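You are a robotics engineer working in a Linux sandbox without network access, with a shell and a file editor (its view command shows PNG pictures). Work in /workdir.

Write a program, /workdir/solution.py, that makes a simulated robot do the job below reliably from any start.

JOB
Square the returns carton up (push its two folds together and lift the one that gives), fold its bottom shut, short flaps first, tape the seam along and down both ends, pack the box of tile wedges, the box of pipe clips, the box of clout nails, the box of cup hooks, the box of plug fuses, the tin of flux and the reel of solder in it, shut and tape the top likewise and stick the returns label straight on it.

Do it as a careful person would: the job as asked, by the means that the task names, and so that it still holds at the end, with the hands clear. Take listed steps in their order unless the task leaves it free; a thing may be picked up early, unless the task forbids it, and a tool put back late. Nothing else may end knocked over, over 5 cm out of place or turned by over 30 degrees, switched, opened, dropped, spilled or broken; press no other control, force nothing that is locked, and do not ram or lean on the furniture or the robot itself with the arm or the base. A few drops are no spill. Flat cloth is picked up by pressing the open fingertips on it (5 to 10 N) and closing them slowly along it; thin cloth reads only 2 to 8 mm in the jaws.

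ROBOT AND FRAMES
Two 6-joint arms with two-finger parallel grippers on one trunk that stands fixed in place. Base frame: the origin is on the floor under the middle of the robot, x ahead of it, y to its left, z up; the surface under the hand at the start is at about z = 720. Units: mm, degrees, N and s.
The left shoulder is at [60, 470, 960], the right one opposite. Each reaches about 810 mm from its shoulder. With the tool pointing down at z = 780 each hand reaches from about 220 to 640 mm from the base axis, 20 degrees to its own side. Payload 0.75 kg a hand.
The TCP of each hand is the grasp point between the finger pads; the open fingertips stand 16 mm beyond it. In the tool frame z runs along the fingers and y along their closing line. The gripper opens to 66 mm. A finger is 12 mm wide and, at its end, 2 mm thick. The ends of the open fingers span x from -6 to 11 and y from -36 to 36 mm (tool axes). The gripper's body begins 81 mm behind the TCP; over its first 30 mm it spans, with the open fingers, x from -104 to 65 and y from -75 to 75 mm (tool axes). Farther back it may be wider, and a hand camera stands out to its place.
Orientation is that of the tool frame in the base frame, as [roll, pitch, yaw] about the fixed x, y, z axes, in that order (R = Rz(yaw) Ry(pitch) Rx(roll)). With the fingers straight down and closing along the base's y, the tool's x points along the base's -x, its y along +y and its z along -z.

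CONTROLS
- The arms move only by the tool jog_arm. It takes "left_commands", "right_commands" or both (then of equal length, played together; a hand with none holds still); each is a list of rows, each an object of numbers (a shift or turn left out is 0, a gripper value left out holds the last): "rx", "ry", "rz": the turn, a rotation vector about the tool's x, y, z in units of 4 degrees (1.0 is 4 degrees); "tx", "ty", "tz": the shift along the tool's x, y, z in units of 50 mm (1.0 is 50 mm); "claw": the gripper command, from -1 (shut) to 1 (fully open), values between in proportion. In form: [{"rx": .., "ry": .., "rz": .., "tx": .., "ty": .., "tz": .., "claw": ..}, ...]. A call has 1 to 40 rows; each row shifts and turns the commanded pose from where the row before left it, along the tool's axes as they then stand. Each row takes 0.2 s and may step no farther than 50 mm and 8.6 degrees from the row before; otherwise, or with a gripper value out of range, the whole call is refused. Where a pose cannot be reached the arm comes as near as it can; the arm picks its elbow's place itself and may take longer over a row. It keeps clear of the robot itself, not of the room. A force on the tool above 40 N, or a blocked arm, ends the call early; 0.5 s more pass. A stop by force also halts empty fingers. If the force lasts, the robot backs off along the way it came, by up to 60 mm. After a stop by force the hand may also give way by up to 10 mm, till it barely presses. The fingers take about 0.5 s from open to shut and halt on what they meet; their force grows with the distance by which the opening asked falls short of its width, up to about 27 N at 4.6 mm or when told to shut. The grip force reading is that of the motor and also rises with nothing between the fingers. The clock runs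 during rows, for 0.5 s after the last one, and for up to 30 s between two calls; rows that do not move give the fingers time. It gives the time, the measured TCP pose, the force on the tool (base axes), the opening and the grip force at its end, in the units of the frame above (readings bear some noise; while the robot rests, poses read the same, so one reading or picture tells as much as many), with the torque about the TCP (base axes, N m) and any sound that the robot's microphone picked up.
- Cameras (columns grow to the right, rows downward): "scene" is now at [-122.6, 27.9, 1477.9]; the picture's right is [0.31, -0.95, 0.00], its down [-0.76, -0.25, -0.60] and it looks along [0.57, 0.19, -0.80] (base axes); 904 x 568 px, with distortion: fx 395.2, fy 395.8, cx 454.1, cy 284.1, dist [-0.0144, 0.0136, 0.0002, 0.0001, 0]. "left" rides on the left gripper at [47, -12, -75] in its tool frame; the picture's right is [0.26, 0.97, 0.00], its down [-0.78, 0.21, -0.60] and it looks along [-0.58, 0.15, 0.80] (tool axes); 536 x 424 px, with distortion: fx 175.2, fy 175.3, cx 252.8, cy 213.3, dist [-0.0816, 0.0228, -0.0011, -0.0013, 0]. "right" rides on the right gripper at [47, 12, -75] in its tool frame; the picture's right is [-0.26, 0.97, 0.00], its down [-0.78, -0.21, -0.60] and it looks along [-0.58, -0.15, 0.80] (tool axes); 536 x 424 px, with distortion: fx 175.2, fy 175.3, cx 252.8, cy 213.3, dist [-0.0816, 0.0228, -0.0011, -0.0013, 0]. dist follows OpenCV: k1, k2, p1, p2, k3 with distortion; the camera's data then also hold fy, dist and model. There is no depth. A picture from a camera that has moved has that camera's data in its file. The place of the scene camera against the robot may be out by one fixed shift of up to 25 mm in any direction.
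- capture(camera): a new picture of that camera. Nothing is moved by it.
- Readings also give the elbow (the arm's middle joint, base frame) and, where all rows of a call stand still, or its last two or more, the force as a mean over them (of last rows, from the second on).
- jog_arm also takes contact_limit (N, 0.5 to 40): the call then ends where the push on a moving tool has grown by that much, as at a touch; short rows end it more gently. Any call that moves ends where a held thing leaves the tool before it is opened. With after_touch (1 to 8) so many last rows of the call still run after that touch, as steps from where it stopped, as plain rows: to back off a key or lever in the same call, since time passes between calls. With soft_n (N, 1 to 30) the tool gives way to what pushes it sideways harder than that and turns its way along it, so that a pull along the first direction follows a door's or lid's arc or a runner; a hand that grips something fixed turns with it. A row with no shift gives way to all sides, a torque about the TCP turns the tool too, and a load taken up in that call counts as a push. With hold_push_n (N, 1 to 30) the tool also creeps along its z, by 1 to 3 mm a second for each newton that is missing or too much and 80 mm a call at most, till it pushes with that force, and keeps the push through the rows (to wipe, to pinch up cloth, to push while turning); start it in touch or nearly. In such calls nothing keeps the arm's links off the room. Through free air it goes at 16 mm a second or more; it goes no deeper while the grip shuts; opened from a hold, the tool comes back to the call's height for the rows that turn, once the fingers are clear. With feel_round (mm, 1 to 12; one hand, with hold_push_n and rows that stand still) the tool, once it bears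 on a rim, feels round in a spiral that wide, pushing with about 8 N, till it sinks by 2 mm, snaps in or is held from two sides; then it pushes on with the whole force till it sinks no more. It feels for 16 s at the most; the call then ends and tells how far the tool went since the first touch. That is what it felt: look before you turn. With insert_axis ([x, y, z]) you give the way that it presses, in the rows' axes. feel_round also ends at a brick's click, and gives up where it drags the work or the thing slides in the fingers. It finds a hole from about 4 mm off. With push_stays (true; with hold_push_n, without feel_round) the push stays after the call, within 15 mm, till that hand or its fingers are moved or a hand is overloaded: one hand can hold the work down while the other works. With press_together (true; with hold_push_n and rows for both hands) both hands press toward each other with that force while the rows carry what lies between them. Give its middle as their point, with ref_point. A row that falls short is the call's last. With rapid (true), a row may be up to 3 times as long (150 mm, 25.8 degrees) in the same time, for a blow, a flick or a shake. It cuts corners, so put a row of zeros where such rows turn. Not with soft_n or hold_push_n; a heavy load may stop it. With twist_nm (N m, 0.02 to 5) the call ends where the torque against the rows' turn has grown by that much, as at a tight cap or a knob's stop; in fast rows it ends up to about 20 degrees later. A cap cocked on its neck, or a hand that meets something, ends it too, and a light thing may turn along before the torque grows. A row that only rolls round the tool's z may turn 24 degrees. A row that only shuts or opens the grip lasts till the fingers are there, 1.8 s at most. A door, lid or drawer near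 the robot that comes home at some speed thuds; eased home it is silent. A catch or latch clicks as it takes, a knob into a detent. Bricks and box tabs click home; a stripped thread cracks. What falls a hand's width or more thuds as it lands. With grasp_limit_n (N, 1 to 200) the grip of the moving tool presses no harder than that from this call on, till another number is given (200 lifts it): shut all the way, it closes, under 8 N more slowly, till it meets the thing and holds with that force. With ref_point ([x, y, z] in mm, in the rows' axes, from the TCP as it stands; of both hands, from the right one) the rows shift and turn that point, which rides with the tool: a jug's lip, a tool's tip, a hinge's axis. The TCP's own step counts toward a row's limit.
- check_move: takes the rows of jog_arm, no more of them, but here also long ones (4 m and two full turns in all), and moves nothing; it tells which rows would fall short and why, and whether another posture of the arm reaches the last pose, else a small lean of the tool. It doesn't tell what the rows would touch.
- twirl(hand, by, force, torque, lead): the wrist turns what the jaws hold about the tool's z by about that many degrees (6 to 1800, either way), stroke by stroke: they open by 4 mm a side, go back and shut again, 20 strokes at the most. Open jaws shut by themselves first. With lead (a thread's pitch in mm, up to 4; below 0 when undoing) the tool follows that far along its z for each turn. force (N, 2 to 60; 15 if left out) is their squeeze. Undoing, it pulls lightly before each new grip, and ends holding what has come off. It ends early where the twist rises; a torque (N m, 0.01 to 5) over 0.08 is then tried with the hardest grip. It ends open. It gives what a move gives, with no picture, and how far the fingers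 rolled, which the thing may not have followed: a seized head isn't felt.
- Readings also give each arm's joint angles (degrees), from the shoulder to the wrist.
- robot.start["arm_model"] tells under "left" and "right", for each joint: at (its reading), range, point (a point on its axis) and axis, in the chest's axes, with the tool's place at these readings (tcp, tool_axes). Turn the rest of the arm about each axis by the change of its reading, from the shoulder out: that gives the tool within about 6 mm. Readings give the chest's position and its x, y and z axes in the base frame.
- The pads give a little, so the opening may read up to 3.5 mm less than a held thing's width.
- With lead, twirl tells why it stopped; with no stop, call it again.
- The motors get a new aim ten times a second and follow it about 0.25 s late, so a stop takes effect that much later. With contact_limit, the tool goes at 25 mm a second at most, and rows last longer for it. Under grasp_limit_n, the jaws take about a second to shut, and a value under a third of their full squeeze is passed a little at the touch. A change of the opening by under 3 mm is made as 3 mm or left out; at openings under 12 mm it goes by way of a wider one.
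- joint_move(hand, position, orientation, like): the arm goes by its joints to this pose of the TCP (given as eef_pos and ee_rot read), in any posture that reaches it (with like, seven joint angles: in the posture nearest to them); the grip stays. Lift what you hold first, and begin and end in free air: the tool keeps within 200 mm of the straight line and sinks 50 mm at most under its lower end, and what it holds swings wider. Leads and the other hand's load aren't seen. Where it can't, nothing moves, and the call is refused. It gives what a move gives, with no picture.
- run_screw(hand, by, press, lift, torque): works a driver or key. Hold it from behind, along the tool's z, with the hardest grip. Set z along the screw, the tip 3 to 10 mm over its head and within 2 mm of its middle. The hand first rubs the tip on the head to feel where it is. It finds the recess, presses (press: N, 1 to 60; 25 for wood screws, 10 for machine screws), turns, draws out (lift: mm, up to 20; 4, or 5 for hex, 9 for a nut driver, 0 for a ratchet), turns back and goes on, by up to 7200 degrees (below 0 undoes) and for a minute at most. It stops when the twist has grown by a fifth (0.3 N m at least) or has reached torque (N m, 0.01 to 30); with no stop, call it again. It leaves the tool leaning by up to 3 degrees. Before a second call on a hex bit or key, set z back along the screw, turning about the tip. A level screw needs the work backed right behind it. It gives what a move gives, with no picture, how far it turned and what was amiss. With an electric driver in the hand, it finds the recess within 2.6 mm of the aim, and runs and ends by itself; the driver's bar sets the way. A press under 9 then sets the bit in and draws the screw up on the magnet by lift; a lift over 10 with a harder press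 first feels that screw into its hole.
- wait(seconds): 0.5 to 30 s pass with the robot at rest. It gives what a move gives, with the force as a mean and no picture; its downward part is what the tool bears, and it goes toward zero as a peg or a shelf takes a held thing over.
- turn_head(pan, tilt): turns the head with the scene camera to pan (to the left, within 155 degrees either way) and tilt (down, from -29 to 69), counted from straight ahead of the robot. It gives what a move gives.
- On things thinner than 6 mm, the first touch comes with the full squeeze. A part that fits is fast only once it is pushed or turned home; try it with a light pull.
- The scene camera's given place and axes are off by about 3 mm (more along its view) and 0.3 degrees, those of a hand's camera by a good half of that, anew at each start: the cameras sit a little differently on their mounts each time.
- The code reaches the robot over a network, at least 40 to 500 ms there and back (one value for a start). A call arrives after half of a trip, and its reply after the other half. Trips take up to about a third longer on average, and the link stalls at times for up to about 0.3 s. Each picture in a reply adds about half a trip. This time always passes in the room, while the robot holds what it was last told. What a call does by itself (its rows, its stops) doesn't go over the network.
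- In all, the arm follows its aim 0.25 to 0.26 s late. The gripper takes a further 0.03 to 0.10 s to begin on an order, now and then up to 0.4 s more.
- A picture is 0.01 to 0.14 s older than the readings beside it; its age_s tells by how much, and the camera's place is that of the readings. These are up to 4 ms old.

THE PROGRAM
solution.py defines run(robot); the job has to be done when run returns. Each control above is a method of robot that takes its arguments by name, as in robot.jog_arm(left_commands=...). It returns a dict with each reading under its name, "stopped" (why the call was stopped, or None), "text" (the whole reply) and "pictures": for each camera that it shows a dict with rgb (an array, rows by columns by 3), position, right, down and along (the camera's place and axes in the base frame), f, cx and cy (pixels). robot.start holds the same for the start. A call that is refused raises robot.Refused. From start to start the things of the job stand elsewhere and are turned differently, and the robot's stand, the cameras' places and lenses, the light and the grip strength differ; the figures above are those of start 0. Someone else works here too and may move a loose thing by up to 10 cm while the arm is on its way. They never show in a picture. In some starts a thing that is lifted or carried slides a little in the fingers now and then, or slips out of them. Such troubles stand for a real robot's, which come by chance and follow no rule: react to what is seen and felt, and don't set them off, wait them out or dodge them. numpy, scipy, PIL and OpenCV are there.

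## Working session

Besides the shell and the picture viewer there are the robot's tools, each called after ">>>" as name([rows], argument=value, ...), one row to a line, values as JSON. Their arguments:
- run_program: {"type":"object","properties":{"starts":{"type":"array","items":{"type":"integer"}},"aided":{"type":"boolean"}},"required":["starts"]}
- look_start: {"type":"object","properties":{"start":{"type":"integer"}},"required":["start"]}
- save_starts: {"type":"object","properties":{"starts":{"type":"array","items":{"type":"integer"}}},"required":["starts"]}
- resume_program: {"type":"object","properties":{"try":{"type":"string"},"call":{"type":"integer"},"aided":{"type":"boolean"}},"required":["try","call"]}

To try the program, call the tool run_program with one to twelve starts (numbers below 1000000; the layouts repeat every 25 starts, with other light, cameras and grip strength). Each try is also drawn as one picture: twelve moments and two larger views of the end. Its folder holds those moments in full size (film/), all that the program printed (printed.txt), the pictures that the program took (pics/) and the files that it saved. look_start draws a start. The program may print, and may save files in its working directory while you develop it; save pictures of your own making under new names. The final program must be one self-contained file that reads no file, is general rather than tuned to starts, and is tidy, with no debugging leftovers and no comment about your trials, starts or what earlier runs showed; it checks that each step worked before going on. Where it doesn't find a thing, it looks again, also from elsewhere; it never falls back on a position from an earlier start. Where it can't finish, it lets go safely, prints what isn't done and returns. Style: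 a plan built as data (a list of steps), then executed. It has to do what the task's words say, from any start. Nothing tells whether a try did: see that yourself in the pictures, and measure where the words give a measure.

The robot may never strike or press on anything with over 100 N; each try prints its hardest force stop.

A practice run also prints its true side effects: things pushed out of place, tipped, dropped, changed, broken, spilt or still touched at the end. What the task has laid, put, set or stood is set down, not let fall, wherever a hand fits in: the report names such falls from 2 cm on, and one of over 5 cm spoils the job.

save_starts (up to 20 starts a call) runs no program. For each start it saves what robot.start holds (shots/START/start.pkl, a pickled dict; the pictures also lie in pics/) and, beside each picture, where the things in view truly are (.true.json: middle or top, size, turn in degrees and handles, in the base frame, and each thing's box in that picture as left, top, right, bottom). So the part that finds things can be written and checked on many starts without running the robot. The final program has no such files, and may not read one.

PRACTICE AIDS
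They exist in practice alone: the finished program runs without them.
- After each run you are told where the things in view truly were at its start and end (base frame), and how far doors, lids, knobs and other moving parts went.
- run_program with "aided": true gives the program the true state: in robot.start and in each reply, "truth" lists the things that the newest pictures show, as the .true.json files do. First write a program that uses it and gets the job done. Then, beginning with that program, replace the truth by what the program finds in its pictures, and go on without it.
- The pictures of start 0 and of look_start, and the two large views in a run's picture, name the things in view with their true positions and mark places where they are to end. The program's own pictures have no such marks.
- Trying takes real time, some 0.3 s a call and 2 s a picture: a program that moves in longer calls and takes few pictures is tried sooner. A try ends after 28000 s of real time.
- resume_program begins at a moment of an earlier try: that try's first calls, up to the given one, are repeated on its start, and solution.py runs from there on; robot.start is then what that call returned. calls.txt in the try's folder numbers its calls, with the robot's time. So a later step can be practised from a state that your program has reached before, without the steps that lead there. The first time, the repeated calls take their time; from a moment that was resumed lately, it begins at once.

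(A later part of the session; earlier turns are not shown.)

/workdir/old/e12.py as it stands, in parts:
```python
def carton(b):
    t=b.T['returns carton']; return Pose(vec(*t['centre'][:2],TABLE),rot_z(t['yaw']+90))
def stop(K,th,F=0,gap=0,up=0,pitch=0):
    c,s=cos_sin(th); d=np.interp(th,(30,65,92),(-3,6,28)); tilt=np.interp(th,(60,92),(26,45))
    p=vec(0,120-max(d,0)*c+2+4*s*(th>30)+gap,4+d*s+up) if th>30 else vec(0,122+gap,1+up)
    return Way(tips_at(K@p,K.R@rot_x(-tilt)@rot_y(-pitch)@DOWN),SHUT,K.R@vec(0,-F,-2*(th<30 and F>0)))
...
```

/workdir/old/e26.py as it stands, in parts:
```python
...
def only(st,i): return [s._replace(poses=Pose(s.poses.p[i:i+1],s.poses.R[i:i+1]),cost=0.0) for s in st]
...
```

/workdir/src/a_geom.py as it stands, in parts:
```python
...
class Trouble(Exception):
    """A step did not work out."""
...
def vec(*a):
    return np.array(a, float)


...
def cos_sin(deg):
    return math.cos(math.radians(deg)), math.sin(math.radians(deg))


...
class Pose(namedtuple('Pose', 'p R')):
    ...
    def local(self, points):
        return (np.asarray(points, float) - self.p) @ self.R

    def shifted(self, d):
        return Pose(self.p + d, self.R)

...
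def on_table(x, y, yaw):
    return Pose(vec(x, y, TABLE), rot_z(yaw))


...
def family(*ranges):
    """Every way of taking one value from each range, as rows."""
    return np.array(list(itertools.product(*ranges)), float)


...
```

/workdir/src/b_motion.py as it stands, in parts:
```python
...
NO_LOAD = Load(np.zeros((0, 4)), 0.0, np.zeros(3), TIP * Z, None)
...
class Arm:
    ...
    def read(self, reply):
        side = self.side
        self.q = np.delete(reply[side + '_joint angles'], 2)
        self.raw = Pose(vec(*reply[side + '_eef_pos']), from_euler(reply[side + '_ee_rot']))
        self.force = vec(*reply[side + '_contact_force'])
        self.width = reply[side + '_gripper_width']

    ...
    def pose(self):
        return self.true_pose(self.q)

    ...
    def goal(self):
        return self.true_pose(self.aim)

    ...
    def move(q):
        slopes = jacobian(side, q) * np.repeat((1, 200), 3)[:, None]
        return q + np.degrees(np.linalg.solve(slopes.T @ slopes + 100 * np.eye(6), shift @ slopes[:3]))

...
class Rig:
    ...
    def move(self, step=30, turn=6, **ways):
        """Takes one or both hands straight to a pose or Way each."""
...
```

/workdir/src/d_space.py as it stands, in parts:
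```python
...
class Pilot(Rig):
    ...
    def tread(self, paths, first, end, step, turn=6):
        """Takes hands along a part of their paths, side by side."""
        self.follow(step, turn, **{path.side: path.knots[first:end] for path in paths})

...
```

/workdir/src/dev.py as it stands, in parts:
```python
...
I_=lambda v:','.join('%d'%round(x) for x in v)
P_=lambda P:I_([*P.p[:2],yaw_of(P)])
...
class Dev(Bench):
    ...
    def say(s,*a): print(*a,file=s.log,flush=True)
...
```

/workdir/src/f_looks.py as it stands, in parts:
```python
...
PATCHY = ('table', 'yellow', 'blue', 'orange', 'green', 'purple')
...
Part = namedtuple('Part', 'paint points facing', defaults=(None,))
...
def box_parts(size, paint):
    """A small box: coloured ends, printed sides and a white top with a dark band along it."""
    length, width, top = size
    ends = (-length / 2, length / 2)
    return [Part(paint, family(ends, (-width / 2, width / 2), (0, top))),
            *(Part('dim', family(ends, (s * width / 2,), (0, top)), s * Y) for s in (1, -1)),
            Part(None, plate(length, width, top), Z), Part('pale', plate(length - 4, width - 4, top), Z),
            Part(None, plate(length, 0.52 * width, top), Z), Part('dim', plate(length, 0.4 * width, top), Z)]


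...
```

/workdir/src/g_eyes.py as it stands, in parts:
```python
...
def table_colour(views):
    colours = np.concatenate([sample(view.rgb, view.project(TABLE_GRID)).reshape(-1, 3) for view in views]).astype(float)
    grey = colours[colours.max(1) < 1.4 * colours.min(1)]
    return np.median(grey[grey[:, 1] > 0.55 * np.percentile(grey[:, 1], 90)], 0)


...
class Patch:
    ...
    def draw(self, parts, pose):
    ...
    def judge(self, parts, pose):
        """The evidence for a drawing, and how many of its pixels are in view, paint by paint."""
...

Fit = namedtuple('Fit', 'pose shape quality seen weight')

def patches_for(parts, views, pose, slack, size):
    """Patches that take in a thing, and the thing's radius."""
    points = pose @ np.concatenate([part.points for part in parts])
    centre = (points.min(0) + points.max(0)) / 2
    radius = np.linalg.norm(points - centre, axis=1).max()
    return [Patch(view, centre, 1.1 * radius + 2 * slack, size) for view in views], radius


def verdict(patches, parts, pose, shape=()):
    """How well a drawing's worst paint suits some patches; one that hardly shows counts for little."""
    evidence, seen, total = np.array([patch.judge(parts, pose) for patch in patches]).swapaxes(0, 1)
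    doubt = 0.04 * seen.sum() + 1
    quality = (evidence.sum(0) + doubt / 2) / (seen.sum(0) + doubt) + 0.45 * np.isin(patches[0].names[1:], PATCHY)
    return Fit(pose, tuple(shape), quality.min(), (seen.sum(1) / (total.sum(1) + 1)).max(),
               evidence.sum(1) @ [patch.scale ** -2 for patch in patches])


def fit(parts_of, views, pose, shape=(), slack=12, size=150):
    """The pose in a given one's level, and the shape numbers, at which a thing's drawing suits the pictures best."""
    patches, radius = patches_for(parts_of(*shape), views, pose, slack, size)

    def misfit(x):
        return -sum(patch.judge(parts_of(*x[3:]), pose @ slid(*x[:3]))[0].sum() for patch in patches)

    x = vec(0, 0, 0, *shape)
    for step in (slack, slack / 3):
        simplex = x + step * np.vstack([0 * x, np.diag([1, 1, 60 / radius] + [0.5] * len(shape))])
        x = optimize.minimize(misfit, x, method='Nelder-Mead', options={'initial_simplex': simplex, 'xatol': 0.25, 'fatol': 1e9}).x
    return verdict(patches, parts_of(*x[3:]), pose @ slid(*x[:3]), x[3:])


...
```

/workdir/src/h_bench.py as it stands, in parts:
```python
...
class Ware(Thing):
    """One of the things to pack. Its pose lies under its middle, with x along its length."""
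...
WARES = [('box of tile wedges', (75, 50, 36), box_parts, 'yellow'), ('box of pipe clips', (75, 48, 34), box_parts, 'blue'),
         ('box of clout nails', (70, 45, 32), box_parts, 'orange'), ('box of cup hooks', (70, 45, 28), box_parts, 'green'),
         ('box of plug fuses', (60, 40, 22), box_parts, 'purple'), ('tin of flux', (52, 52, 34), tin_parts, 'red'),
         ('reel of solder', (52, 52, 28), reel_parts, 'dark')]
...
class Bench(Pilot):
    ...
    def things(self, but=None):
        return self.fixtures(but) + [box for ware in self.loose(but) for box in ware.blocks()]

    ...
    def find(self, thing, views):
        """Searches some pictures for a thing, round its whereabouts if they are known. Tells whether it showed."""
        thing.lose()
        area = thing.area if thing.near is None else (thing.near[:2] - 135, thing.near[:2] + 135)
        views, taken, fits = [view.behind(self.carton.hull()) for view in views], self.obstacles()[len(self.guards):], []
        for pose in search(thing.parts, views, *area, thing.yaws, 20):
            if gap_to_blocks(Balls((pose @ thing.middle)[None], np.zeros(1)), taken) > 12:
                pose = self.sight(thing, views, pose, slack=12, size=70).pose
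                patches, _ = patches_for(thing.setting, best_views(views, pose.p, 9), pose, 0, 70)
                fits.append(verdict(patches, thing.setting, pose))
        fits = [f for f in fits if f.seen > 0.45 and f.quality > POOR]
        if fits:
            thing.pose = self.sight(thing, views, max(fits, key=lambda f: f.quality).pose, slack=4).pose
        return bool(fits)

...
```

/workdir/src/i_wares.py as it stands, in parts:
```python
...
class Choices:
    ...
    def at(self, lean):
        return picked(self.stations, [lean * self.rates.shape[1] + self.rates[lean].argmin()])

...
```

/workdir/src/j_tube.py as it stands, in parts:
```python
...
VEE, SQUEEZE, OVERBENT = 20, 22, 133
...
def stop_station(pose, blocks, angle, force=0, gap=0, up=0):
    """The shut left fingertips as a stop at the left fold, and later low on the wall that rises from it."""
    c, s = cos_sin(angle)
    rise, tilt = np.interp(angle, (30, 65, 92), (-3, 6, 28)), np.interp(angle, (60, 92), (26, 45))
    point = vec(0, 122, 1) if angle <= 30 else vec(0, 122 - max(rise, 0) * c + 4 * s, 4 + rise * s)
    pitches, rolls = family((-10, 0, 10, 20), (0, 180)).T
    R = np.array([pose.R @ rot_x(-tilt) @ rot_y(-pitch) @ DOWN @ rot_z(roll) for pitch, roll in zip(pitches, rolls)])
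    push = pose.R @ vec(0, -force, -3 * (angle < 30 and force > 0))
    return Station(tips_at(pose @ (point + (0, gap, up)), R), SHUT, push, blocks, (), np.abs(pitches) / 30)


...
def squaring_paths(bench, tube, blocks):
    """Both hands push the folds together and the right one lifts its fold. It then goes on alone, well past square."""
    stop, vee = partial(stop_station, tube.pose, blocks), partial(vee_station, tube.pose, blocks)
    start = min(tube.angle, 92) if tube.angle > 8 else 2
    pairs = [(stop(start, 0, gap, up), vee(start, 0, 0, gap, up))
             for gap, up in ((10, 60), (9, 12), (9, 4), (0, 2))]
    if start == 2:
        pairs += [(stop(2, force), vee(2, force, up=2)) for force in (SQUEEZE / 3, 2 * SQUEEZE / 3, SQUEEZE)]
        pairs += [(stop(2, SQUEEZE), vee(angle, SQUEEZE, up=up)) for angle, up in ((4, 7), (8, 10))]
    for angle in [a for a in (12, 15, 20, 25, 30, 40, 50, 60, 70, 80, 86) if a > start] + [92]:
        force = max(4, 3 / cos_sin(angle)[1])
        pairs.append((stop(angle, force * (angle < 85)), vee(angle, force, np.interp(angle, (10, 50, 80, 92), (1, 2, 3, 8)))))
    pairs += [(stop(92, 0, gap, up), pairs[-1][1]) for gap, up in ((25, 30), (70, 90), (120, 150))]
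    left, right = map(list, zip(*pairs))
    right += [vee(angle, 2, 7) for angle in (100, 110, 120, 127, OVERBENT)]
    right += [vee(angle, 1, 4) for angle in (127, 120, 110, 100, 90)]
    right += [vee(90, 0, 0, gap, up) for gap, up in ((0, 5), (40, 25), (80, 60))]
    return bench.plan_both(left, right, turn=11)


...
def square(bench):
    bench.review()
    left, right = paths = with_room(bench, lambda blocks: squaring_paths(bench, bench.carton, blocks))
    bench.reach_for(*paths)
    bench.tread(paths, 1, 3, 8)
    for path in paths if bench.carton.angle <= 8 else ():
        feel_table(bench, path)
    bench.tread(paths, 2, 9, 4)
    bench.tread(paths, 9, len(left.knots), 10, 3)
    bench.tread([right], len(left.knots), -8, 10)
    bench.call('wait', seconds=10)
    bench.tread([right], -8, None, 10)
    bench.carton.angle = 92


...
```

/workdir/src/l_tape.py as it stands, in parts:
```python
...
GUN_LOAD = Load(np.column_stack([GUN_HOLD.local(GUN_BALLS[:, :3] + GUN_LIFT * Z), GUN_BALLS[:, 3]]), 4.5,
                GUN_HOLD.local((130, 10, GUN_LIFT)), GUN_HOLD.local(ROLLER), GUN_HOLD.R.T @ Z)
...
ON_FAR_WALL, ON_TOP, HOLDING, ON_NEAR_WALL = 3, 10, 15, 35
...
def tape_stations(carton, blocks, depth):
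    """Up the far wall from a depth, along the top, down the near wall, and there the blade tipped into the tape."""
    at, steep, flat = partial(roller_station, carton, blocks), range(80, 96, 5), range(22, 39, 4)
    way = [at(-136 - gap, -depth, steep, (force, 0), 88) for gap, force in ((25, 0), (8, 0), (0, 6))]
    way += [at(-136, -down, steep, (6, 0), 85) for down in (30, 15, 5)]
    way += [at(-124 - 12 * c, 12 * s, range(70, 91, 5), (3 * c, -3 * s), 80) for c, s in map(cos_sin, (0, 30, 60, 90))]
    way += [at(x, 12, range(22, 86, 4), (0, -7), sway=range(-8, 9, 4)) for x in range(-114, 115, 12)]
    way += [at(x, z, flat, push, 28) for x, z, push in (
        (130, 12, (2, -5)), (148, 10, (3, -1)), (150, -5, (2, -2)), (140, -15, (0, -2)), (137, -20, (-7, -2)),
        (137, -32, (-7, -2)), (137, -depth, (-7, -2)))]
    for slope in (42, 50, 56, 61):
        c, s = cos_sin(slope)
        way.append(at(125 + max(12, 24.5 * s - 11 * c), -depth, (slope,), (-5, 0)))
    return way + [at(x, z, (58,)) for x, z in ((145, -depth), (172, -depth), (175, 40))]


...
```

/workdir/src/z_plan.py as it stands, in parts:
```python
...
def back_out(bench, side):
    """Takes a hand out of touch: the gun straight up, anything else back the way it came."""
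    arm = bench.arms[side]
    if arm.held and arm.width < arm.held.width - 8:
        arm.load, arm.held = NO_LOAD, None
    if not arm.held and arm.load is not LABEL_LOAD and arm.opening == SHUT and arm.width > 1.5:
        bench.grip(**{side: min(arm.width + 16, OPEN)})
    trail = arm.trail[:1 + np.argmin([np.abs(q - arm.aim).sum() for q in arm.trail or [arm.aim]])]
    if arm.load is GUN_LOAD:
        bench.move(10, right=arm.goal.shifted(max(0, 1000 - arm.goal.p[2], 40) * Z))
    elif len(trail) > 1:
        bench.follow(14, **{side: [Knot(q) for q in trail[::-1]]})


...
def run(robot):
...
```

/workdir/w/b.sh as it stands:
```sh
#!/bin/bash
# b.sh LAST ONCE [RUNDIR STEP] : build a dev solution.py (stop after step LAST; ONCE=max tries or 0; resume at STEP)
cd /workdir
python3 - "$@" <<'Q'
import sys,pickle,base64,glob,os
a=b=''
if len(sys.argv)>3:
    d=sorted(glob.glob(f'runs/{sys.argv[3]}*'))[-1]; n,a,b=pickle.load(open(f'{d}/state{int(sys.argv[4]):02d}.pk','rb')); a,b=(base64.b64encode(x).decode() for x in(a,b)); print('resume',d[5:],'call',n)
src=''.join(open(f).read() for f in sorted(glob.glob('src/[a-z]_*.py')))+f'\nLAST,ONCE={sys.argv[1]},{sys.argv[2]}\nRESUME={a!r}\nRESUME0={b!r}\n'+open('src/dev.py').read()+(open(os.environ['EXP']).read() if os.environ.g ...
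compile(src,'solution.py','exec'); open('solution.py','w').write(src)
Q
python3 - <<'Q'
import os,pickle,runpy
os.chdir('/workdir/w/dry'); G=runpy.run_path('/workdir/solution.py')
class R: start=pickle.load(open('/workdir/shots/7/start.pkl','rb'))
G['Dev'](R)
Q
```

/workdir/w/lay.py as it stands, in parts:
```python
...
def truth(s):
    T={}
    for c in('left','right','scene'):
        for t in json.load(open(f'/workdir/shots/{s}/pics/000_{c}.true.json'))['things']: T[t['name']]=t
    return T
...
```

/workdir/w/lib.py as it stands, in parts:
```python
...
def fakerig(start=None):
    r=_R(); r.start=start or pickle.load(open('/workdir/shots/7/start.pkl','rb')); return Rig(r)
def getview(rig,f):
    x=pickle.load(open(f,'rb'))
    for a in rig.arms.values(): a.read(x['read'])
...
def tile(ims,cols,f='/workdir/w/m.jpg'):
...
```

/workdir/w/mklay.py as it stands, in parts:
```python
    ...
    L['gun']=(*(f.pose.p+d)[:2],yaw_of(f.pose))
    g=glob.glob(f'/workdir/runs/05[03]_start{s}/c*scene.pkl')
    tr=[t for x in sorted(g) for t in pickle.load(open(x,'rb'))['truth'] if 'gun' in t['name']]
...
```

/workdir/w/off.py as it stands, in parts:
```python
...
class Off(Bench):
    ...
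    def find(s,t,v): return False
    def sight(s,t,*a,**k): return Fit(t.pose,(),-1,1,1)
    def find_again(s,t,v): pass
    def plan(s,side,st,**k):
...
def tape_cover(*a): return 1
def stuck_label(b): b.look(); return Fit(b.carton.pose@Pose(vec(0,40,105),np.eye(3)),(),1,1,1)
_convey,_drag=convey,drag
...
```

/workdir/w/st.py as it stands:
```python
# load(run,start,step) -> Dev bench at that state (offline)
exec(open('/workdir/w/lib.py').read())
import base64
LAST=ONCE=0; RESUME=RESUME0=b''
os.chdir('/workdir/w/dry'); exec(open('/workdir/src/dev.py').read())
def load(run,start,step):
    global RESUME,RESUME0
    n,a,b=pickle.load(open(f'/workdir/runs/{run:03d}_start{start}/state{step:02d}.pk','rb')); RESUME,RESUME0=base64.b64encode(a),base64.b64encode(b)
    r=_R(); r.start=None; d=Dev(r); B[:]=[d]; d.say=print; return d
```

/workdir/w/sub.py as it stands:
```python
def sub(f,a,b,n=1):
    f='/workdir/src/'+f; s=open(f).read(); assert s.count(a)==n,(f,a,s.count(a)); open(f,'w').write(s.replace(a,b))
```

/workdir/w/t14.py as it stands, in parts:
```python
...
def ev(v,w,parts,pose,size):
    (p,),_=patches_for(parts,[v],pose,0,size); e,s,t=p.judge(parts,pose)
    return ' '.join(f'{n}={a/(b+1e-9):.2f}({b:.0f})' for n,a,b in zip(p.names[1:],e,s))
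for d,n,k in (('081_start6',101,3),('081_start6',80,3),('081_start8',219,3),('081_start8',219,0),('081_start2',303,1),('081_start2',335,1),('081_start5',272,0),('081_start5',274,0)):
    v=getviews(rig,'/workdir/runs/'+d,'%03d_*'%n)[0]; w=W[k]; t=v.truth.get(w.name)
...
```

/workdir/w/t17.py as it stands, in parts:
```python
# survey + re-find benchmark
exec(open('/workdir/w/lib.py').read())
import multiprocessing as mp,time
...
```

```bash
cd /workdir; python3 - <<'Q'
exec(open('/workdir/w/sub.py').read())
sub('g_eyes.py',"'pose shape quality seen weight')","'pose shape quality merit seen weight')")
a=open('/workdir/src/g_eyes.py').read()
i,j=a.index('def verdict('),a.index('def fit(')
a=a[:i]+'''def verdict(patches, parts, pose, shape=()):
    """How well a drawing suits some patches: its quality goes by the worst paint and its merit by all of them.

    A paint that hardly shows counts for little, and the quality allows for those that show in patches only."""
    evidence, seen, total = np.array([patch.judge(parts, pose) for patch in patches]).swapaxes(0, 1)
    doubt = 0.04 * seen.sum() + 1
    marks = (evidence.sum(0) + doubt / 2) / (seen.sum(0) + doubt)
    return Fit(pose, tuple(shape), (marks + 0.45 * np.isin(patches[0].names[1:], PATCHY)).min(), marks.mean() + marks.min(),
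               (seen.sum(1) / (total.sum(1) + 1)).max(), evidence.sum(1) @ [patch.scale ** -2 for patch in patches])


'''+a[j:]
open('/workdir/src/g_eyes.py','w').write(a)
sub('h_bench.py',"max(fits, key=lambda f: f.quality).pose, slack=4)","max(fits, key=lambda f: f.merit).pose, slack=4)")
Q
sed -i 's/Fit(\(s.carton.pose,(53,53)\),1,1,1)/Fit(\1,1,1,1,1)/; s/Fit(t.pose,(),-1,1,1)/Fit(t.pose,(),-1,1,1,1)/; s/,(),1,1,1)$/,(),1,1,1,1)/' w/off.py; grep -n "Fit(" w/off.py src/*.py | cut -c1-150
python3 - <<'Q'
exec(open('/workdir/w/sub.py').read())
# squaring
sub('j_tube.py','''    rise, tilt = np.interp(angle, (30, 65, 92), (-3, 6, 28)), np.interp(angle, (60, 92), (26, 45))
    point = vec(0, 122, 1) if angle <= 30 else vec(0, 122 - max(rise, 0) * c + 4 * s, 4 + rise * s)
''','''    rise, tilt = np.interp(angle, (40, 50, 92), (-3, 16, 28)), np.interp(angle, (15, 40, 50, 92), (26, 7, 7, 46))
    point = vec(0, 122 + 4 * s, 1) if angle <= 40 else vec(0, 122 - max(rise, 0) * c + 4 * s, 4 + rise * s)
''')
sub('j_tube.py','''    push = pose.R @ vec(0, -force, -3 * (angle < 30 and force > 0))''','''    push = pose.R @ vec(0, -force, np.interp(angle, (30, 40, 50, 60, 80), (-3, 0, 2, -1, 0)) * (force > 0))''')
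sub('j_tube.py','''for a in (12, 15, 20, 25, 30, 40, 50, 60, 70, 80, 86) if a > start] + [92]:
        force = max(4, 3 / cos_sin(angle)[1])
        pairs.append((stop(angle, force * (angle < 85)), vee(angle, force, np.interp(angle, (10, 50, 80, 92), (1, 2, 3, 8)))))
''','''for a in (12, 15, 20, 25, 30, 35, 40, 45, 50, 55, 60, 70, 80, 86) if a > start] + [92]:
        force, down = np.interp(angle, (15, 30, 40, 60), (SQUEEZE, 15, 7, 4)), np.interp(angle, (50, 80, 92), (1, 3, 8))
        pairs.append((stop(angle, force * (angle < 85)), vee(angle, force, down)))
''')
sub('j_tube.py','''    bench.tread(paths, 9, len(left.knots), 10, 3)
    bench.tread([right], len(left.knots), -8, 10)
''','''    bench.tread(paths, 9, len(left.knots) - 3, 10, 3)
    if bench.left.pose.p[2] < bench.left.goal.p[2] - 8:
        bench.move(8, left=bench.left.pose.shifted(bench.carton.pose.R @ (0, 25, 0)))
    bench.tread([left], -3, None, 14)
    if bench.right.pose.p[2] < bench.right.goal.p[2] - 4 and bench.right.force[2] < 3:
        raise Trouble('the right hand has lost the fold')
    bench.tread([right], len(left.knots), -8, 10)
''')
# tape
sub('l_tape.py',"at(x, 12, range(22, 86, 4), (0, -7), sway=range(-8, 9, 4))","at(x, 12, range(22, 86, 4), (0, -9), 55, range(-8, 9, 4))")
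# back out
sub('z_plan.py','''        arm.load, arm.held = NO_LOAD, None
''','''        arm.held.thing.near = arm.pose.p
        arm.load, arm.held = NO_LOAD, None
''')
sub('z_plan.py','''    trail = arm.trail[:1 + np.argmin([np.abs(q - arm.aim).sum() for q in arm.trail or [arm.aim]])]
''','''    apart = np.array([np.abs(q - arm.aim).sum() for q in arm.trail or [arm.aim]])
    trail = arm.trail[:1 + np.argmax(apart < apart.min() + 3)]
''')
Q
cat > w/t13.py <<'Q'
exec(open('/workdir/w/st.py').read())
for s,step in ((2,6),(6,6),(9,17)):
    b=load(81,s,step); c=b.carton
    st=tape_stations(c,b.things(b.gun),56 if step==6 else 43); run=b.plan('right',st,turn=11,beside=[None],load=GUN_LOAD)
    F=family(range(22,86,4),range(-8,9,4),range(-8,9,4))
    print(s,step,P_(c.pose),' '.join(f"{x}:{I_(F[p])}|{k.q[4]:.0f}" for x,p,k in zip(range(-114,115,12),run.picks[10:30],run.knots[10:30])))
for s in (1,5,8,9):
    b=load(81,s,3); l,r=squaring_paths(b,b.carton,b.things()); print(s,l.cost,l.room,r.cost,r.room,len(l.knots))
Q
OMP_NUM_THREADS=1 python3 w/t13.py; OMP_NUM_THREADS=1 OPENBLAS_NUM_THREADS=1 python3 - <<'Q'
import sys; sys.argv=['x']
exec(open('/workdir/w/t17.py').read().split("if __name__")[0])
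for l in mp.Pool(2).imap(job,['/workdir/runs/053_start23','/workdir/runs/081_start6','/workdir/runs/053_start12','/workdir/runs/081_start8']): print(l)
Q
```

```text
w/off.py:32:    def sight_carton(s,v,pose=None,shaped=False): return Fit(s.carton.pose,(53,53),1,1,1,1)
w/off.py:35:    def sight(s,t,*a,**k): return Fit(t.pose,(),-1,1,1,1)
w/off.py:46:def stuck_label(b): b.look(); return Fit(b.carton.pose@Pose(vec(0,40,105),np.eye(3)),(),1,1,1,1)
src/g_eyes.py:128:    return Fit(pose, tuple(shape), (marks + 0.45 * np.isin(patches[0].names[1:], PATCHY)).min(), marks.mean() + marks.min(),
2 6 384,-91,163 -114:70,0,0|34 -102:62,0,0|23 -90:54,-4,4|11 -78:46,-4,0|-10 -66:42,0,0|-17 -54:46,0,0|-16 -42:50,0,0|-16 -30:54,0,0|-17 -18:54,0,0|-18 -6:54,0,0|-20 6:54,0,0|-21 18:54,0,0|-23 30:54,0,0|-24 42:54,0,0|-26 54:54,0,0|-28 66:54,0,0|-30 78:54,0,0|-31 90:54,0,0|-33 102:54,0,0|-35 114:46,0,0|-44
6 6 380,-89,165 -114:70,0,0|39 -102:62,0,0|28 -90:62,0,0|27 -78:54,-4,4|15 -66:46,-4,0|-5 -54:42,0,0|-13 -42:42,0,0|-15 -30:46,0,0|-14 -18:50,0,0|-14 -6:54,0,0|-14 6:54,0,0|-16 18:54,0,0|-17 30:54,0,0|-19 42:54,0,0|-20 54:54,0,0|-22 66:54,0,0|-24 78:54,0,0|-26 90:54,0,0|-27 102:54,0,0|-29 114:46,0,0|-38
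9 17 405,-52,153 -114:62,-4,0|3 -102:54,0,0|-8 -90:54,0,0|-10 -78:54,0,0|-11 -66:54,0,0|-13 -54:54,0,0|-14 -42:54,0,0|-16 -30:54,0,0|-18 -18:54,0,0|-19 -6:54,0,0|-21 6:54,0,0|-22 18:54,0,0|-24 30:54,0,0|-26 42:54,0,0|-27 54:54,0,0|-29 66:54,0,0|-30 78:54,0,0|-32 90:54,0,0|-33 102:54,0,0|-35 114:46,0,0|-44
1 0.5926784107165934 18.9229736328125 0.3319830312066057 38.4598503112793 27
5 0.4588862051986646 12.9229736328125 0.3216650225386887 66.13361358642578 27
8 0.5439137471199126 13.124349594116211 0.34203459161644034 6.086137771606445 27
9 0.4933888279433875 10.9229736328125 0.3516063277023881 62.318504333496094 27
053_start23 C q0.93 4/0.67/0 3/0.68/1 6/0.69/0 4/0.24/0 6/0.71/1 8/0.31/2 6/0.68/1 8/0.84/1 6/0.77/1 35s
/081_start6 C q0.94 11/0.68/3 12/0.61/0 10/0.66/1 5/0.78/2 9/0.21/3 6/0.74/2 9/0.51/3 8/0.82/1 5/0.89/2 33s
053_start12 C q0.91 3/0.60/1 2/0.51/1 3/0.59/1 1/0.19/0 2/0.74/0 1/0.72/0 2/0.76/0 1/0.80/0 2/0.60/0 35s
/081_start8 C q0.90 2/0.64/26 1/0.55/3 3/0.58/0 3/0.71/0 2/0.46/1 2/0.76/0 4/0.69/0 2/0.82/0 3/0.87/0 34s
```

```bash
cd /workdir; cat > w/t18.py <<'Q'
exec(open('/workdir/w/lib.py').read())
def tp(t): return on_table(*t['centre'][:2],t['yaw'])
W=[Ware(*r) for r in WARES]; ims=[]
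for d,k in (('053_start12',1),('053_start23',1),('053_start23',3),('081_start6',2),('081_start5',0)):
    g=fakerig(); fs=sorted(glob.glob('/workdir/runs/'+d+'/c*scene.pkl')); v=getview(g,fs[1]); g.whites['scene']=table_colour([v]); w=W[k]
    f=fit(lambda:w.parts,[v],tp(v.truth[w.name]),slack=6,size=110); (p,),_=patches_for(w.parts,[v],f.pose,6,200); e,s,t=p.judge(w.parts,f.pose)
    print(d,' '.join(f'{n}={a/(b+1e-9):.2f}({b:.0f})' for n,a,b in zip(p.names[1:],e,s)))
    L=p.draw(w.parts,f.pose); ev=p.maps[L,np.arange(len(L))].reshape(200,200); li=np.clip(160*np.exp(p.samples.light),0,255)
    ims.append(np.vstack([np.dstack([li*np.exp(p.samples.blue),li,li*np.exp(p.samples.red)]).clip(0,255),255*np.dstack([0*ev,np.maximum(ev,0),np.maximum(-ev,0)])]).astype(np.uint8))
tile(ims,5)
Q
python3 w/t18.py
```

```text
053_start12 blue=0.60(2290) dim=0.17(4891) pale=0.95(2333)
053_start23 blue=0.58(706) dim=0.21(6055) pale=0.91(2807)
053_start23 green=0.65(582) dim=0.29(6303) pale=0.95(2222)
081_start6 orange=0.70(1719) dim=0.17(5825) pale=0.91(2102)
081_start5 yellow=0.90(1943) dim=0.39(5954) pale=0.95(2362)
(400, 1000, 3)
```

View /workdir/w/m.jpg

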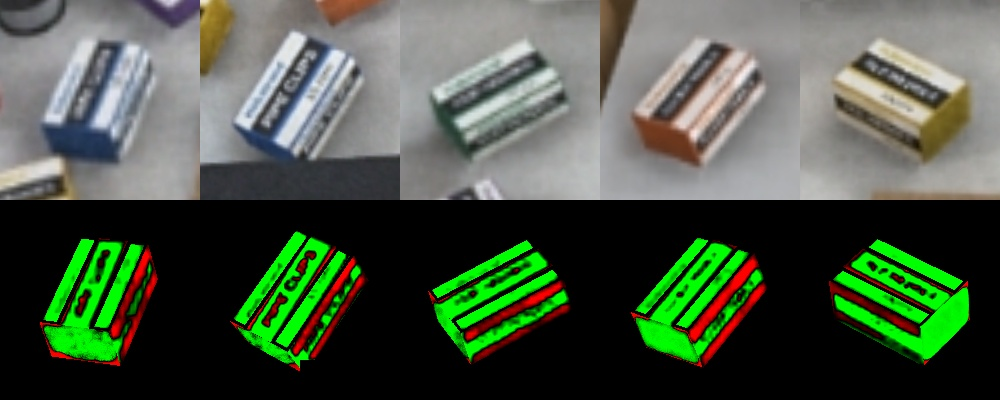

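```bash
cd /workdir; python3 - <<'Q'
exec(open('/workdir/w/sub.py').read())
sub('f_looks.py','''            *(Part('dim', family(ends, (s * width / 2,), (0, top)), s * Y) for s in (1, -1)),
''','''            *(Part(name, family(ends, (s * width / 2,), (f * top, top - f * top)), s * Y)
              for s in (1, -1) for name, f in ((None, 0), ('dim', 0.3))),
''')
sub('f_looks.py','coloured ends, printed sides and a white top with a dark band along it','coloured ends, and a white top and sides with a dark band along them')
Q
export OMP_NUM_THREADS=1 OPENBLAS_NUM_THREADS=1; python3 w/t15.py 2 | cut -c1-500 | sed 's/np.float64//g' | grep -v ' [56] '
cat > x/a.py <<'Q'

_tread=Dev.tread
def tread(s,paths,first,end,step,turn=6):
    if len(paths[0].knots)>45 and first==HOLDING:
        for i in range(first,end,5): _tread(s,paths,i,min(i+5,end),step,turn); s.say('      roller',I_(s.carton.pose.local(s.right.pose@GUN_LOAD.point)-(0,0,s.carton.top)))
    elif len(paths[0].knots)==27 and first==9:
        for i,j in ((9,16),(16,20),(20,end)): _tread(s,paths,i,j,step,turn)
    else: _tread(s,paths,first,end,step,turn)
Dev.tread=tread
Q
EXP=x/a.py w/b.sh 6 2
```

```text
s 0 69 pos [-0.83 -0.09  0.19  0.59] neg [-0.18  0.14  0.24  0.5 ]
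s 1 76 pos [0.19 0.19 0.61 0.7 ] neg [-0.04  0.25  0.45  0.5 ]
s 2 75 pos [0.15 0.21 0.56 0.64] neg [-0.17  0.1   0.24  0.41]
s 3 78 pos [0.52 0.53 0.54 0.71] neg [-0.12  0.26  0.54  0.72]
s 4 79 pos [0.53 0.6  0.66 0.69] neg [-0.14  0.15  0.3   0.39]
lr 2 9 pos [0.6  0.6  0.61 0.67] neg [-0.18  0.23  0.3   0.34]
lr 3 10 pos [0.59 0.6  0.61 0.67] neg [-0.17  0.15  0.2   0.23]
[('t1', 167, 's', 5, (-0.32)), ('t5', 145, 's', 0, (-0.83)), ('t5', 156, 's', 0, (-0.31)), ('t5', 263, 's', 0, (0.19)), ('t5', 269, 's', 0, (0.19)), ('t5', 274, 's', 0, (0.17)), ('t5', 276, 's', 0, (0.19)), ('t6', 101, 's', 0, (-0.1)), ('t6', 122, 's', 0, (0.01)), ('t8', 178, 's', 2, (0.15)), ('t8', 180, 's', 1, (0.19)), ('t8', 180, 's', 2, (0.2)), ('t8', 219, 's', 1, np.float6
```

>>> run_program(starts=[1,5,6,8,2], aided=true)

```text
start 1: the program ran to its end; ended at 673 s after 199 calls; force stops 0; side effects: none; picture: runs/083_start1/film.png
truly, at the start (base frame, mm): returns carton middle [350.0, -133.0, 722.0], turned -90.0 degrees; box of tile wedges middle [618.0, 193.0, 738.0], turned 79.0 degrees; returns carton inside top [305.0, -133.0, 808.0], turned -90.0 degrees; box of pipe clips middle [267.0, 169.0, 737.0], turned 97.0 degrees; box of clout nails middle [582.0, -34.0, 736.0], turned 42.0 degrees; box of cup hooks middle [373.0, 196.0, 734.0], turned 40.0 degrees; box of plug fuses middle [477.0, 251.0, 731.0], turned -128.0 degrees; tin of flux middle [318.0, 57.0, 737.0], turned 131.0 degrees; reel of solder middle [390.0, 280.0, 734.0], turned -3.0 degrees; returns label middle [676.0, -369.0, 795.0], turned -117.0 degrees; returns carton left wall middle [349.0, -98.0, 729.0], turned to 2.0 degrees (shut 90.0, open 0.0); returns carton left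 bottom flap middle [260.0, -98.0, 729.0], turned to 0.0 degrees (shut 90.0, open 0.0); returns carton front bottom flap middle [256.0, -133.0, 722.0], turned to 0.0 degrees (shut 90.0, open 0.0); returns carton left top flap middle [439.0, -97.0, 729.0], turned to 0.0 degrees (shut 90.0, open 0.0); returns carton back wall middle [351.0, -303.0, 732.0], turned to 178.0 degrees (shut 90.0, open 0.0); returns carton front top flap middle [443.0, -132.0, 722.0], turned to 0.0 degrees (shut 90.0, open 0.0)
truly, at the end (base frame, mm): returns carton middle [413.0, 0.0, 856.0], turned 164.0 degrees; box of tile wedges middle [618.0, 193.0, 738.0], turned 79.0 degrees; returns carton inside top [389.0, -84.0, 901.0], turned 164.0 degrees; box of pipe clips middle [290.0, 253.0, 737.0], turned 137.0 degrees; box of clout nails middle [559.0, -308.0, 736.0], turned 17.0 degrees; box of cup hooks middle [373.0, 196.0, 734.0], turned 40.0 degrees; box of plug fuses middle [477.0, 251.0, 731.0], turned -128.0 degrees; tin of flux middle [527.0, 178.0, 737.0], turned 150.0 degrees; reel of solder middle [390.0, 280.0, 734.0], turned -3.0 degrees; returns label middle [676.0, -369.0, 795.0], turned -117.0 degrees; red tape gun middle [402.0, -499.0, 749.0], turned 24.0 degrees; returns carton back wall middle [360.0, -165.0, 856.0], turned to 92.3 degrees (shut 90.0, open 0.0); returns carton back bottom flap middle [371.0, -124.0, 907.0], turned to 90.1 degrees (shut 90.0, open 0.0); returns carton back top flap middle [360.0, -165.0, 763.0], turned to 0.1 degrees (shut 90.0, open 0.0); returns carton left bottom flap middle [462.0, -102.0, 902.0], turned to 91.7 degrees (shut 90.0, open 0.0); returns carton right bottom flap middle [310.0, -63.0, 903.0], turned to 90.1 degrees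 (shut 90.0, open 0.0)
truly, parts that move: returns carton left wall turns from 90 (shut) to 0 (open) degrees: 2 at the start, 2 to 135 on the way, 87.7 at the end; returns carton left bottom flap turns from 90 (shut) to 0 (open) degrees: 0 at the start, 0 to 150.6 on the way, 91.7 at the end; returns carton front bottom flap turns from 90 (shut) to 0 (open) degrees: 0 at the start, -1.4 to 90.3 on the way, 90.3 at the end; returns carton left top flap turns from 90 (shut) to 0 (open) degrees: 0 at the start, 0 to 0 on the way, 0 at the end; returns carton back wall turns from 90 (shut) to 0 (open) degrees: 178 at the start, 45 to 178 on the way, 92.3 at the end; returns carton front top flap turns from 90 (shut) to 0 (open) degrees: 0 at the start, 0 to 0.2 on the way, 0.2 at the end; returns carton back bottom flap turns from 90 (shut) to 0 (open) degrees: 0 at the start, -2.8 to 90.3 on the way, 90.1 at the end; returns carton back top flap turns from 90 (shut) to 0 (open) degrees: 0 at the start, -1.7 to 1.7 on the way, 0.1 at the end
done

start 5: the program ran to its end; ended at 653 s after 191 calls; force stops 0; side effects: none; picture: runs/083_start5/film.png
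truly, at the start (base frame, mm): returns carton middle [400.0, -37.0, 722.0], turned -97.0 degrees; box of tile wedges middle [615.0, 43.0, 738.0], turned -129.0 degrees; returns carton inside top [356.0, -32.0, 808.0], turned -97.0 degrees; box of pipe clips middle [320.0, 167.0, 737.0], turned -139.0 degrees; box of clout nails middle [586.0, 309.0, 736.0], turned 122.0 degrees; box of cup hooks middle [317.0, 308.0, 734.0], turned -72.0 degrees; box of plug fuses middle [472.0, 145.0, 731.0], turned 38.0 degrees; tin of flux middle [469.0, 293.0, 737.0], turned 11.0 degrees; reel of solder middle [569.0, 188.0, 734.0], turned 49.0 degrees; returns label middle [695.0, -368.0, 795.0], turned -98.0 degrees; returns carton back bottom flap middle [286.0, -194.0, 732.0], turned to 0.0 degrees (shut 90.0, open 0.0); returns carton back wall middle [379.0, -206.0, 732.0], turned to 178.0 degrees (shut 90.0, open 0.0); returns carton front bottom flap middle [307.0, -26.0, 722.0], turned to 0.0 degrees (shut 90.0, open 0.0); returns carton left bottom flap middle [315.0, 9.0, 729.0], turned to 0.0 degrees (shut 90.0, open 0.0); returns carton left wall middle [404.0, -3.0, 729.0], turned to 2.0 degrees (shut 90.0, open 0.0); returns carton back top flap middle [472.0, -218.0, 732.0], turned to 0.0 degrees (shut 90.0, open 0.0)
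truly, at the end (base frame, mm): returns carton middle [403.0, -8.0, 856.0], turned 163.0 degrees; box of tile wedges middle [615.0, 43.0, 738.0], turned -129.0 degrees; returns carton inside top [377.0, -90.0, 901.0], turned 163.0 degrees; box of pipe clips middle [386.0, 208.0, 737.0], turned 142.0 degrees; box of clout nails middle [586.0, 309.0, 736.0], turned 122.0 degrees; box of cup hooks middle [317.0, 308.0, 734.0], turned -72.0 degrees; box of plug fuses middle [297.0, 188.0, 731.0], turned -50.0 degrees; tin of flux middle [469.0, 293.0, 737.0], turned 11.0 degrees; reel of solder middle [569.0, 188.0, 734.0], turned 49.0 degrees; returns label middle [695.0, -368.0, 795.0], turned -98.0 degrees; red tape gun middle [463.0, -493.0, 749.0], turned 6.0 degrees; returns carton back wall middle [350.0, -173.0, 856.0], turned to 90.4 degrees (shut 90.0, open 0.0); returns carton back bottom flap middle [363.0, -132.0, 907.0], turned to 90.0 degrees (shut 90.0, open 0.0); returns carton left bottom flap middle [452.0, -114.0, 903.0], turned to 90.7 degrees (shut 90.0, open 0.0); returns carton back top flap middle [350.0, -173.0, 763.0], turned to -0.4 degrees (shut 90.0, open 0.0); returns carton right bottom flap middle [302.0, -67.0, 903.0], turned to 90.6 degrees (shut 90.0, open 0.0)
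truly, parts that move: returns carton back bottom flap turns from 90 (shut) to 0 (open) degrees: 0 at the start, -3.1 to 90.3 on the way, 90 at the end; returns carton back wall turns from 90 (shut) to 0 (open) degrees: 178 at the start, 45 to 178 on the way, 90.4 at the end; returns carton front bottom flap turns from 90 (shut) to 0 (open) degrees: 0 at the start, -1.4 to 90.3 on the way, 90.3 at the end; returns carton left bottom flap turns from 90 (shut) to 0 (open) degrees: 0 at the start, 0 to 149.1 on the way, 90.7 at the end; returns carton left wall turns from 90 (shut) to 0 (open) degrees: 2 at the start, 2 to 135 on the way, 89.6 at the end; returns carton back top flap turns from 90 (shut) to 0 (open) degrees: 0 at the start, -0.5 to 1.6 on the way, -0.4 at the end; returns carton left top flap turns from 90 (shut) to 0 (open) degrees: 0 at the start, 0 to 0 on the way, -0 at the end; returns carton front top flap turns from 90 (shut) to 0 (open) degrees: 0 at the start, -0.2 to 0.2 on the way, -0.2 at the end
square the carton up: the carton is not square
done

start 6: the program ran to its end; ended at 736 s after 221 calls; force stops 0; side effects: none; picture: runs/083_start6/film.png
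truly, at the start (base frame, mm): returns carton middle [345.0, -14.0, 722.0], turned -77.0 degrees; box of tile wedges middle [584.0, 88.0, 738.0], turned -154.0 degrees; returns carton inside top [302.0, -23.0, 808.0], turned -77.0 degrees; box of pipe clips middle [259.0, 320.0, 737.0], turned 113.0 degrees; box of clout nails middle [599.0, 366.0, 736.0], turned -23.0 degrees; box of cup hooks middle [328.0, 235.0, 734.0], turned 177.0 degrees; box of plug fuses middle [609.0, 182.0, 731.0], turned -41.0 degrees; tin of flux middle [491.0, 168.0, 737.0], turned -167.0 degrees; reel of solder middle [365.0, 347.0, 734.0], turned -87.0 degrees; returns label middle [640.0, -264.0, 795.0], turned -83.0 degrees; returns carton back wall middle [383.0, -179.0, 732.0], turned to 178.0 degrees (shut 90.0, open 0.0); returns carton left wall middle [337.0, 21.0, 729.0], turned to 2.0 degrees (shut 90.0, open 0.0); returns carton front bottom flap middle [254.0, -34.0, 722.0], turned to 0.0 degrees (shut 90.0, open 0.0); returns carton back bottom flap middle [291.0, -200.0, 732.0], turned to 0.0 degrees (shut 90.0, open 0.0); returns carton left bottom flap middle [250.0, 1.0, 729.0], turned to 0.0 degrees (shut 90.0, open 0.0); returns carton front top flap middle [437.0, 7.0, 722.0], turned to 0.0 degrees (shut 90.0, open 0.0)
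truly, at the end (base frame, mm): returns carton middle [346.0, -3.0, 856.0], turned 165.0 degrees; box of tile wedges middle [584.0, 88.0, 738.0], turned -154.0 degrees; returns carton inside top [322.0, -87.0, 901.0], turned 165.0 degrees; box of pipe clips middle [259.0, 320.0, 737.0], turned 113.0 degrees; box of clout nails middle [599.0, 366.0, 736.0], turned -23.0 degrees; box of cup hooks middle [254.0, 240.0, 734.0], turned 179.0 degrees; box of plug fuses middle [609.0, 182.0, 731.0], turned -41.0 degrees; tin of flux middle [469.0, 371.0, 737.0], turned -147.0 degrees; reel of solder middle [365.0, 347.0, 734.0], turned -87.0 degrees; returns label middle [640.0, -264.0, 795.0], turned -83.0 degrees; red tape gun middle [419.0, -430.0, 749.0], turned 10.0 degrees; returns carton back wall middle [295.0, -169.0, 856.0], turned to 91.4 degrees (shut 90.0, open 0.0); returns carton back bottom flap middle [307.0, -128.0, 907.0], turned to 90.1 degrees (shut 90.0, open 0.0); returns carton left bottom flap middle [397.0, -106.0, 902.0], turned to 91.8 degrees (shut 90.0, open 0.0); returns carton back top flap middle [296.0, -169.0, 763.0], turned to 0.9 degrees (shut 90.0, open 0.0); returns carton left wall middle [438.0, -119.0, 856.0], turned to 88.6 degrees (shut 90.0, open 0.0)
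truly, parts that move: returns carton back wall turns from 90 (shut) to 0 (open) degrees: 178 at the start, 45 to 178 on the way, 91.4 at the end; returns carton left wall turns from 90 (shut) to 0 (open) degrees: 2 at the start, 2 to 135 on the way, 88.6 at the end; returns carton front bottom flap turns from 90 (shut) to 0 (open) degrees: 0 at the start, 0 to 90.3 on the way, 90.3 at the end; returns carton back bottom flap turns from 90 (shut) to 0 (open) degrees: 0 at the start, -6.9 to 90.3 on the way, 90.1 at the end; returns carton left bottom flap turns from 90 (shut) to 0 (open) degrees: 0 at the start, 0 to 151.7 on the way, 91.8 at the end; returns carton front top flap turns from 90 (shut) to 0 (open) degrees: 0 at the start, -0.2 to 0.8 on the way, 0.8 at the end; returns carton left top flap turns from 90 (shut) to 0 (open) degrees: 0 at the start, 0 to 0.5 on the way, 0.3 at the end; returns carton back top flap turns from 90 (shut) to 0 (open) degrees: 0 at the start, 0 to 1.8 on the way, 0.9 at the end
square the carton up: stopped in row 3 (right hand): the arm was blocked; the commanded pose is now the measured one
tape the bottom: the tape does not cover the seam
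done

start 8: the program ran to its end; ended at 660 s after 202 calls; force stops 0; side effects: none; picture: runs/083_start8/film.png
truly, at the start (base frame, mm): returns carton middle [372.0, -98.0, 722.0], turned -91.0 degrees; box of tile wedges middle [443.0, 284.0, 738.0], turned -164.0 degrees; returns carton inside top [328.0, -97.0, 808.0], turned -91.0 degrees; box of pipe clips middle [435.0, 168.0, 737.0], turned -147.0 degrees; box of clout nails middle [336.0, 195.0, 736.0], turned -84.0 degrees; box of cup hooks middle [266.0, 287.0, 734.0], turned 89.0 degrees; box of plug fuses middle [567.0, -187.0, 731.0], turned 175.0 degrees; tin of flux middle [539.0, 73.0, 737.0], turned 153.0 degrees; reel of solder middle [558.0, -84.0, 734.0], turned -64.0 degrees; returns label middle [670.0, -415.0, 795.0], turned -82.0 degrees; returns carton back wall middle [370.0, -267.0, 732.0], turned to 178.0 degrees (shut 90.0, open 0.0); returns carton back bottom flap middle [276.0, -266.0, 732.0], turned to 0.0 degrees (shut 90.0, open 0.0); returns carton back top flap middle [463.0, -269.0, 732.0], turned to 0.0 degrees (shut 90.0, open 0.0); returns carton left wall middle [373.0, -62.0, 729.0], turned to 2.0 degrees (shut 90.0, open 0.0); returns carton front bottom flap middle [278.0, -96.0, 722.0], turned to 0.0 degrees (shut 90.0, open 0.0); returns carton front top flap middle [466.0, -99.0, 722.0], turned to 0.0 degrees (shut 90.0, open 0.0)
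truly, at the end (base frame, mm): returns carton middle [401.0, 0.0, 856.0], turned 163.0 degrees; box of tile wedges middle [443.0, 284.0, 738.0], turned -164.0 degrees; returns carton inside top [376.0, -83.0, 901.0], turned 163.0 degrees; box of pipe clips middle [435.0, 168.0, 737.0], turned -147.0 degrees; box of clout nails middle [336.0, 195.0, 736.0], turned -84.0 degrees; box of cup hooks middle [266.0, 287.0, 734.0], turned 89.0 degrees; tin of flux middle [550.0, 288.0, 737.0], turned 175.0 degrees; reel of solder middle [637.0, -576.0, 734.0], turned -100.0 degrees; returns label middle [670.0, -415.0, 795.0], turned -82.0 degrees; red tape gun middle [386.0, -518.0, 749.0], turned -12.0 degrees; returns carton back wall middle [347.0, -165.0, 856.0], turned to 91.4 degrees (shut 90.0, open 0.0); returns carton back bottom flap middle [360.0, -124.0, 907.0], turned to 90.1 degrees (shut 90.0, open 0.0); returns carton left bottom flap middle [450.0, -104.0, 902.0], turned to 92.2 degrees (shut 90.0, open 0.0); returns carton back top flap middle [348.0, -165.0, 763.0], turned to 0.4 degrees (shut 90.0, open 0.0); returns carton right bottom flap middle [299.0, -61.0, 903.0], turned to 90.1 degrees (shut 90.0, open 0.0); returns carton left wall middle [491.0, -118.0, 856.0], turned to 88.6 degrees (shut 90.0, open 0.0)
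truly, parts that move: returns carton back wall turns from 90 (shut) to 0 (open) degrees: 178 at the start, 45 to 178 on the way, 91.4 at the end; returns carton back bottom flap turns from 90 (shut) to 0 (open) degrees: 0 at the start, -2.7 to 90.3 on the way, 90.1 at the end; returns carton back top flap turns from 90 (shut) to 0 (open) degrees: 0 at the start, -0.6 to 1.6 on the way, 0.4 at the end; returns carton left wall turns from 90 (shut) to 0 (open) degrees: 2 at the start, 2 to 135 on the way, 88.6 at the end; returns carton front bottom flap turns from 90 (shut) to 0 (open) degrees: 0 at the start, -0.1 to 90.3 on the way, 90.3 at the end; returns carton front top flap turns from 90 (shut) to 0 (open) degrees: 0 at the start, 0 to 0.1 on the way, 0.1 at the end; returns carton left bottom flap turns from 90 (shut) to 0 (open) degrees: 0 at the start, 0 to 151.7 on the way, 92.2 at the end; returns carton left top flap turns from 90 (shut) to 0 (open) degrees: 0 at the start, 0 to 0 on the way, 0 at the end
done

start 2: the program ran to its end; ended at 541 s after 160 calls; force stops 0; side effects: none; picture: runs/083_start2/film.png
truly, at the start (base frame, mm): returns carton middle [398.0, 5.0, 722.0], turned -114.0 degrees; box of tile wedges middle [542.0, 326.0, 738.0], turned 3.0 degrees; returns carton inside top [357.0, 23.0, 808.0], turned -114.0 degrees; box of pipe clips middle [308.0, 270.0, 737.0], turned 152.0 degrees; box of clout nails middle [574.0, 236.0, 736.0], turned -168.0 degrees; box of cup hooks middle [286.0, 371.0, 734.0], turned -157.0 degrees; box of plug fuses middle [406.0, 217.0, 731.0], turned -111.0 degrees; tin of flux middle [550.0, 415.0, 737.0], turned -80.0 degrees; reel of solder middle [417.0, 332.0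, 734.0], turned 102.0 degrees; returns label middle [713.0, -268.0, 795.0], turned -61.0 degrees; returns carton back wall middle [330.0, -150.0, 732.0], turned to 178.0 degrees (shut 90.0, open 0.0); returns carton left wall middle [412.0, 38.0, 729.0], turned to 2.0 degrees (shut 90.0, open 0.0); returns carton front bottom flap middle [312.0, 43.0, 722.0], turned to 0.0 degrees (shut 90.0, open 0.0); returns carton left bottom flap middle [329.0, 73.0, 729.0], turned to 0.0 degrees (shut 90.0, open 0.0); returns carton back bottom flap middle [244.0, -113.0, 732.0], turned to 0.0 degrees (shut 90.0, open 0.0); returns carton front top flap middle [484.0, -32.0, 722.0], turned to 0.0 degrees (shut 90.0, open 0.0)
truly, at the end (base frame, mm): returns carton middle [408.0, 8.0, 856.0], turned 164.0 degrees; box of tile wedges middle [542.0, 326.0, 738.0], turned 3.0 degrees; returns carton inside top [385.0, -76.0, 901.0], turned 164.0 degrees; box of pipe clips middle [308.0, 270.0, 737.0], turned 152.0 degrees; box of clout nails middle [574.0, 236.0, 736.0], turned -168.0 degrees; box of cup hooks middle [286.0, 371.0, 734.0], turned -157.0 degrees; box of plug fuses middle [406.0, 217.0, 731.0], turned -111.0 degrees; tin of flux middle [550.0, 415.0, 737.0], turned -80.0 degrees; reel of solder middle [417.0, 332.0, 734.0], turned 102.0 degrees; returns label middle [713.0, -268.0, 795.0], turned -61.0 degrees; red tape gun middle [408.0, -430.0, 749.0], turned 5.0 degrees; returns carton back wall middle [358.0, -159.0, 856.0], turned to 91.1 degrees (shut 90.0, open 0.0); returns carton back bottom flap middle [370.0, -117.0, 907.0], turned to 90.0 degrees (shut 90.0, open 0.0); returns carton back top flap middle [358.0, -158.0, 763.0], turned to 0.8 degrees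 (shut 90.0, open 0.0); returns carton left bottom flap middle [459.0, -96.0, 901.0], turned to 93.6 degrees (shut 90.0, open 0.0); returns carton right bottom flap middle [307.0, -55.0, 903.0], turned to 90.6 degrees (shut 90.0, open 0.0)
truly, parts that move: returns carton back wall turns from 90 (shut) to 0 (open) degrees: 178 at the start, 45 to 178 on the way, 91.1 at the end; returns carton left wall turns from 90 (shut) to 0 (open) degrees: 2 at the start, 2 to 135 on the way, 88.9 at the end; returns carton front bottom flap turns from 90 (shut) to 0 (open) degrees: 0 at the start, -1.4 to 90.3 on the way, 90.3 at the end; returns carton left bottom flap turns from 90 (shut) to 0 (open) degrees: 0 at the start, 0 to 154.4 on the way, 93.6 at the end; returns carton back bottom flap turns from 90 (shut) to 0 (open) degrees: 0 at the start, -6.2 to 90.4 on the way, 90 at the end; returns carton front top flap turns from 90 (shut) to 0 (open) degrees: 0 at the start, 0 to 0.5 on the way, 0.5 at the end; returns carton back top flap turns from 90 (shut) to 0 (open) degrees: 0 at the start, -0.1 to 1.6 on the way, 0.8 at the end; returns carton left top flap turns from 90 (shut) to 0 (open) degrees: 0 at the start, 0 to 0 on the way, 0 at the end
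done
```

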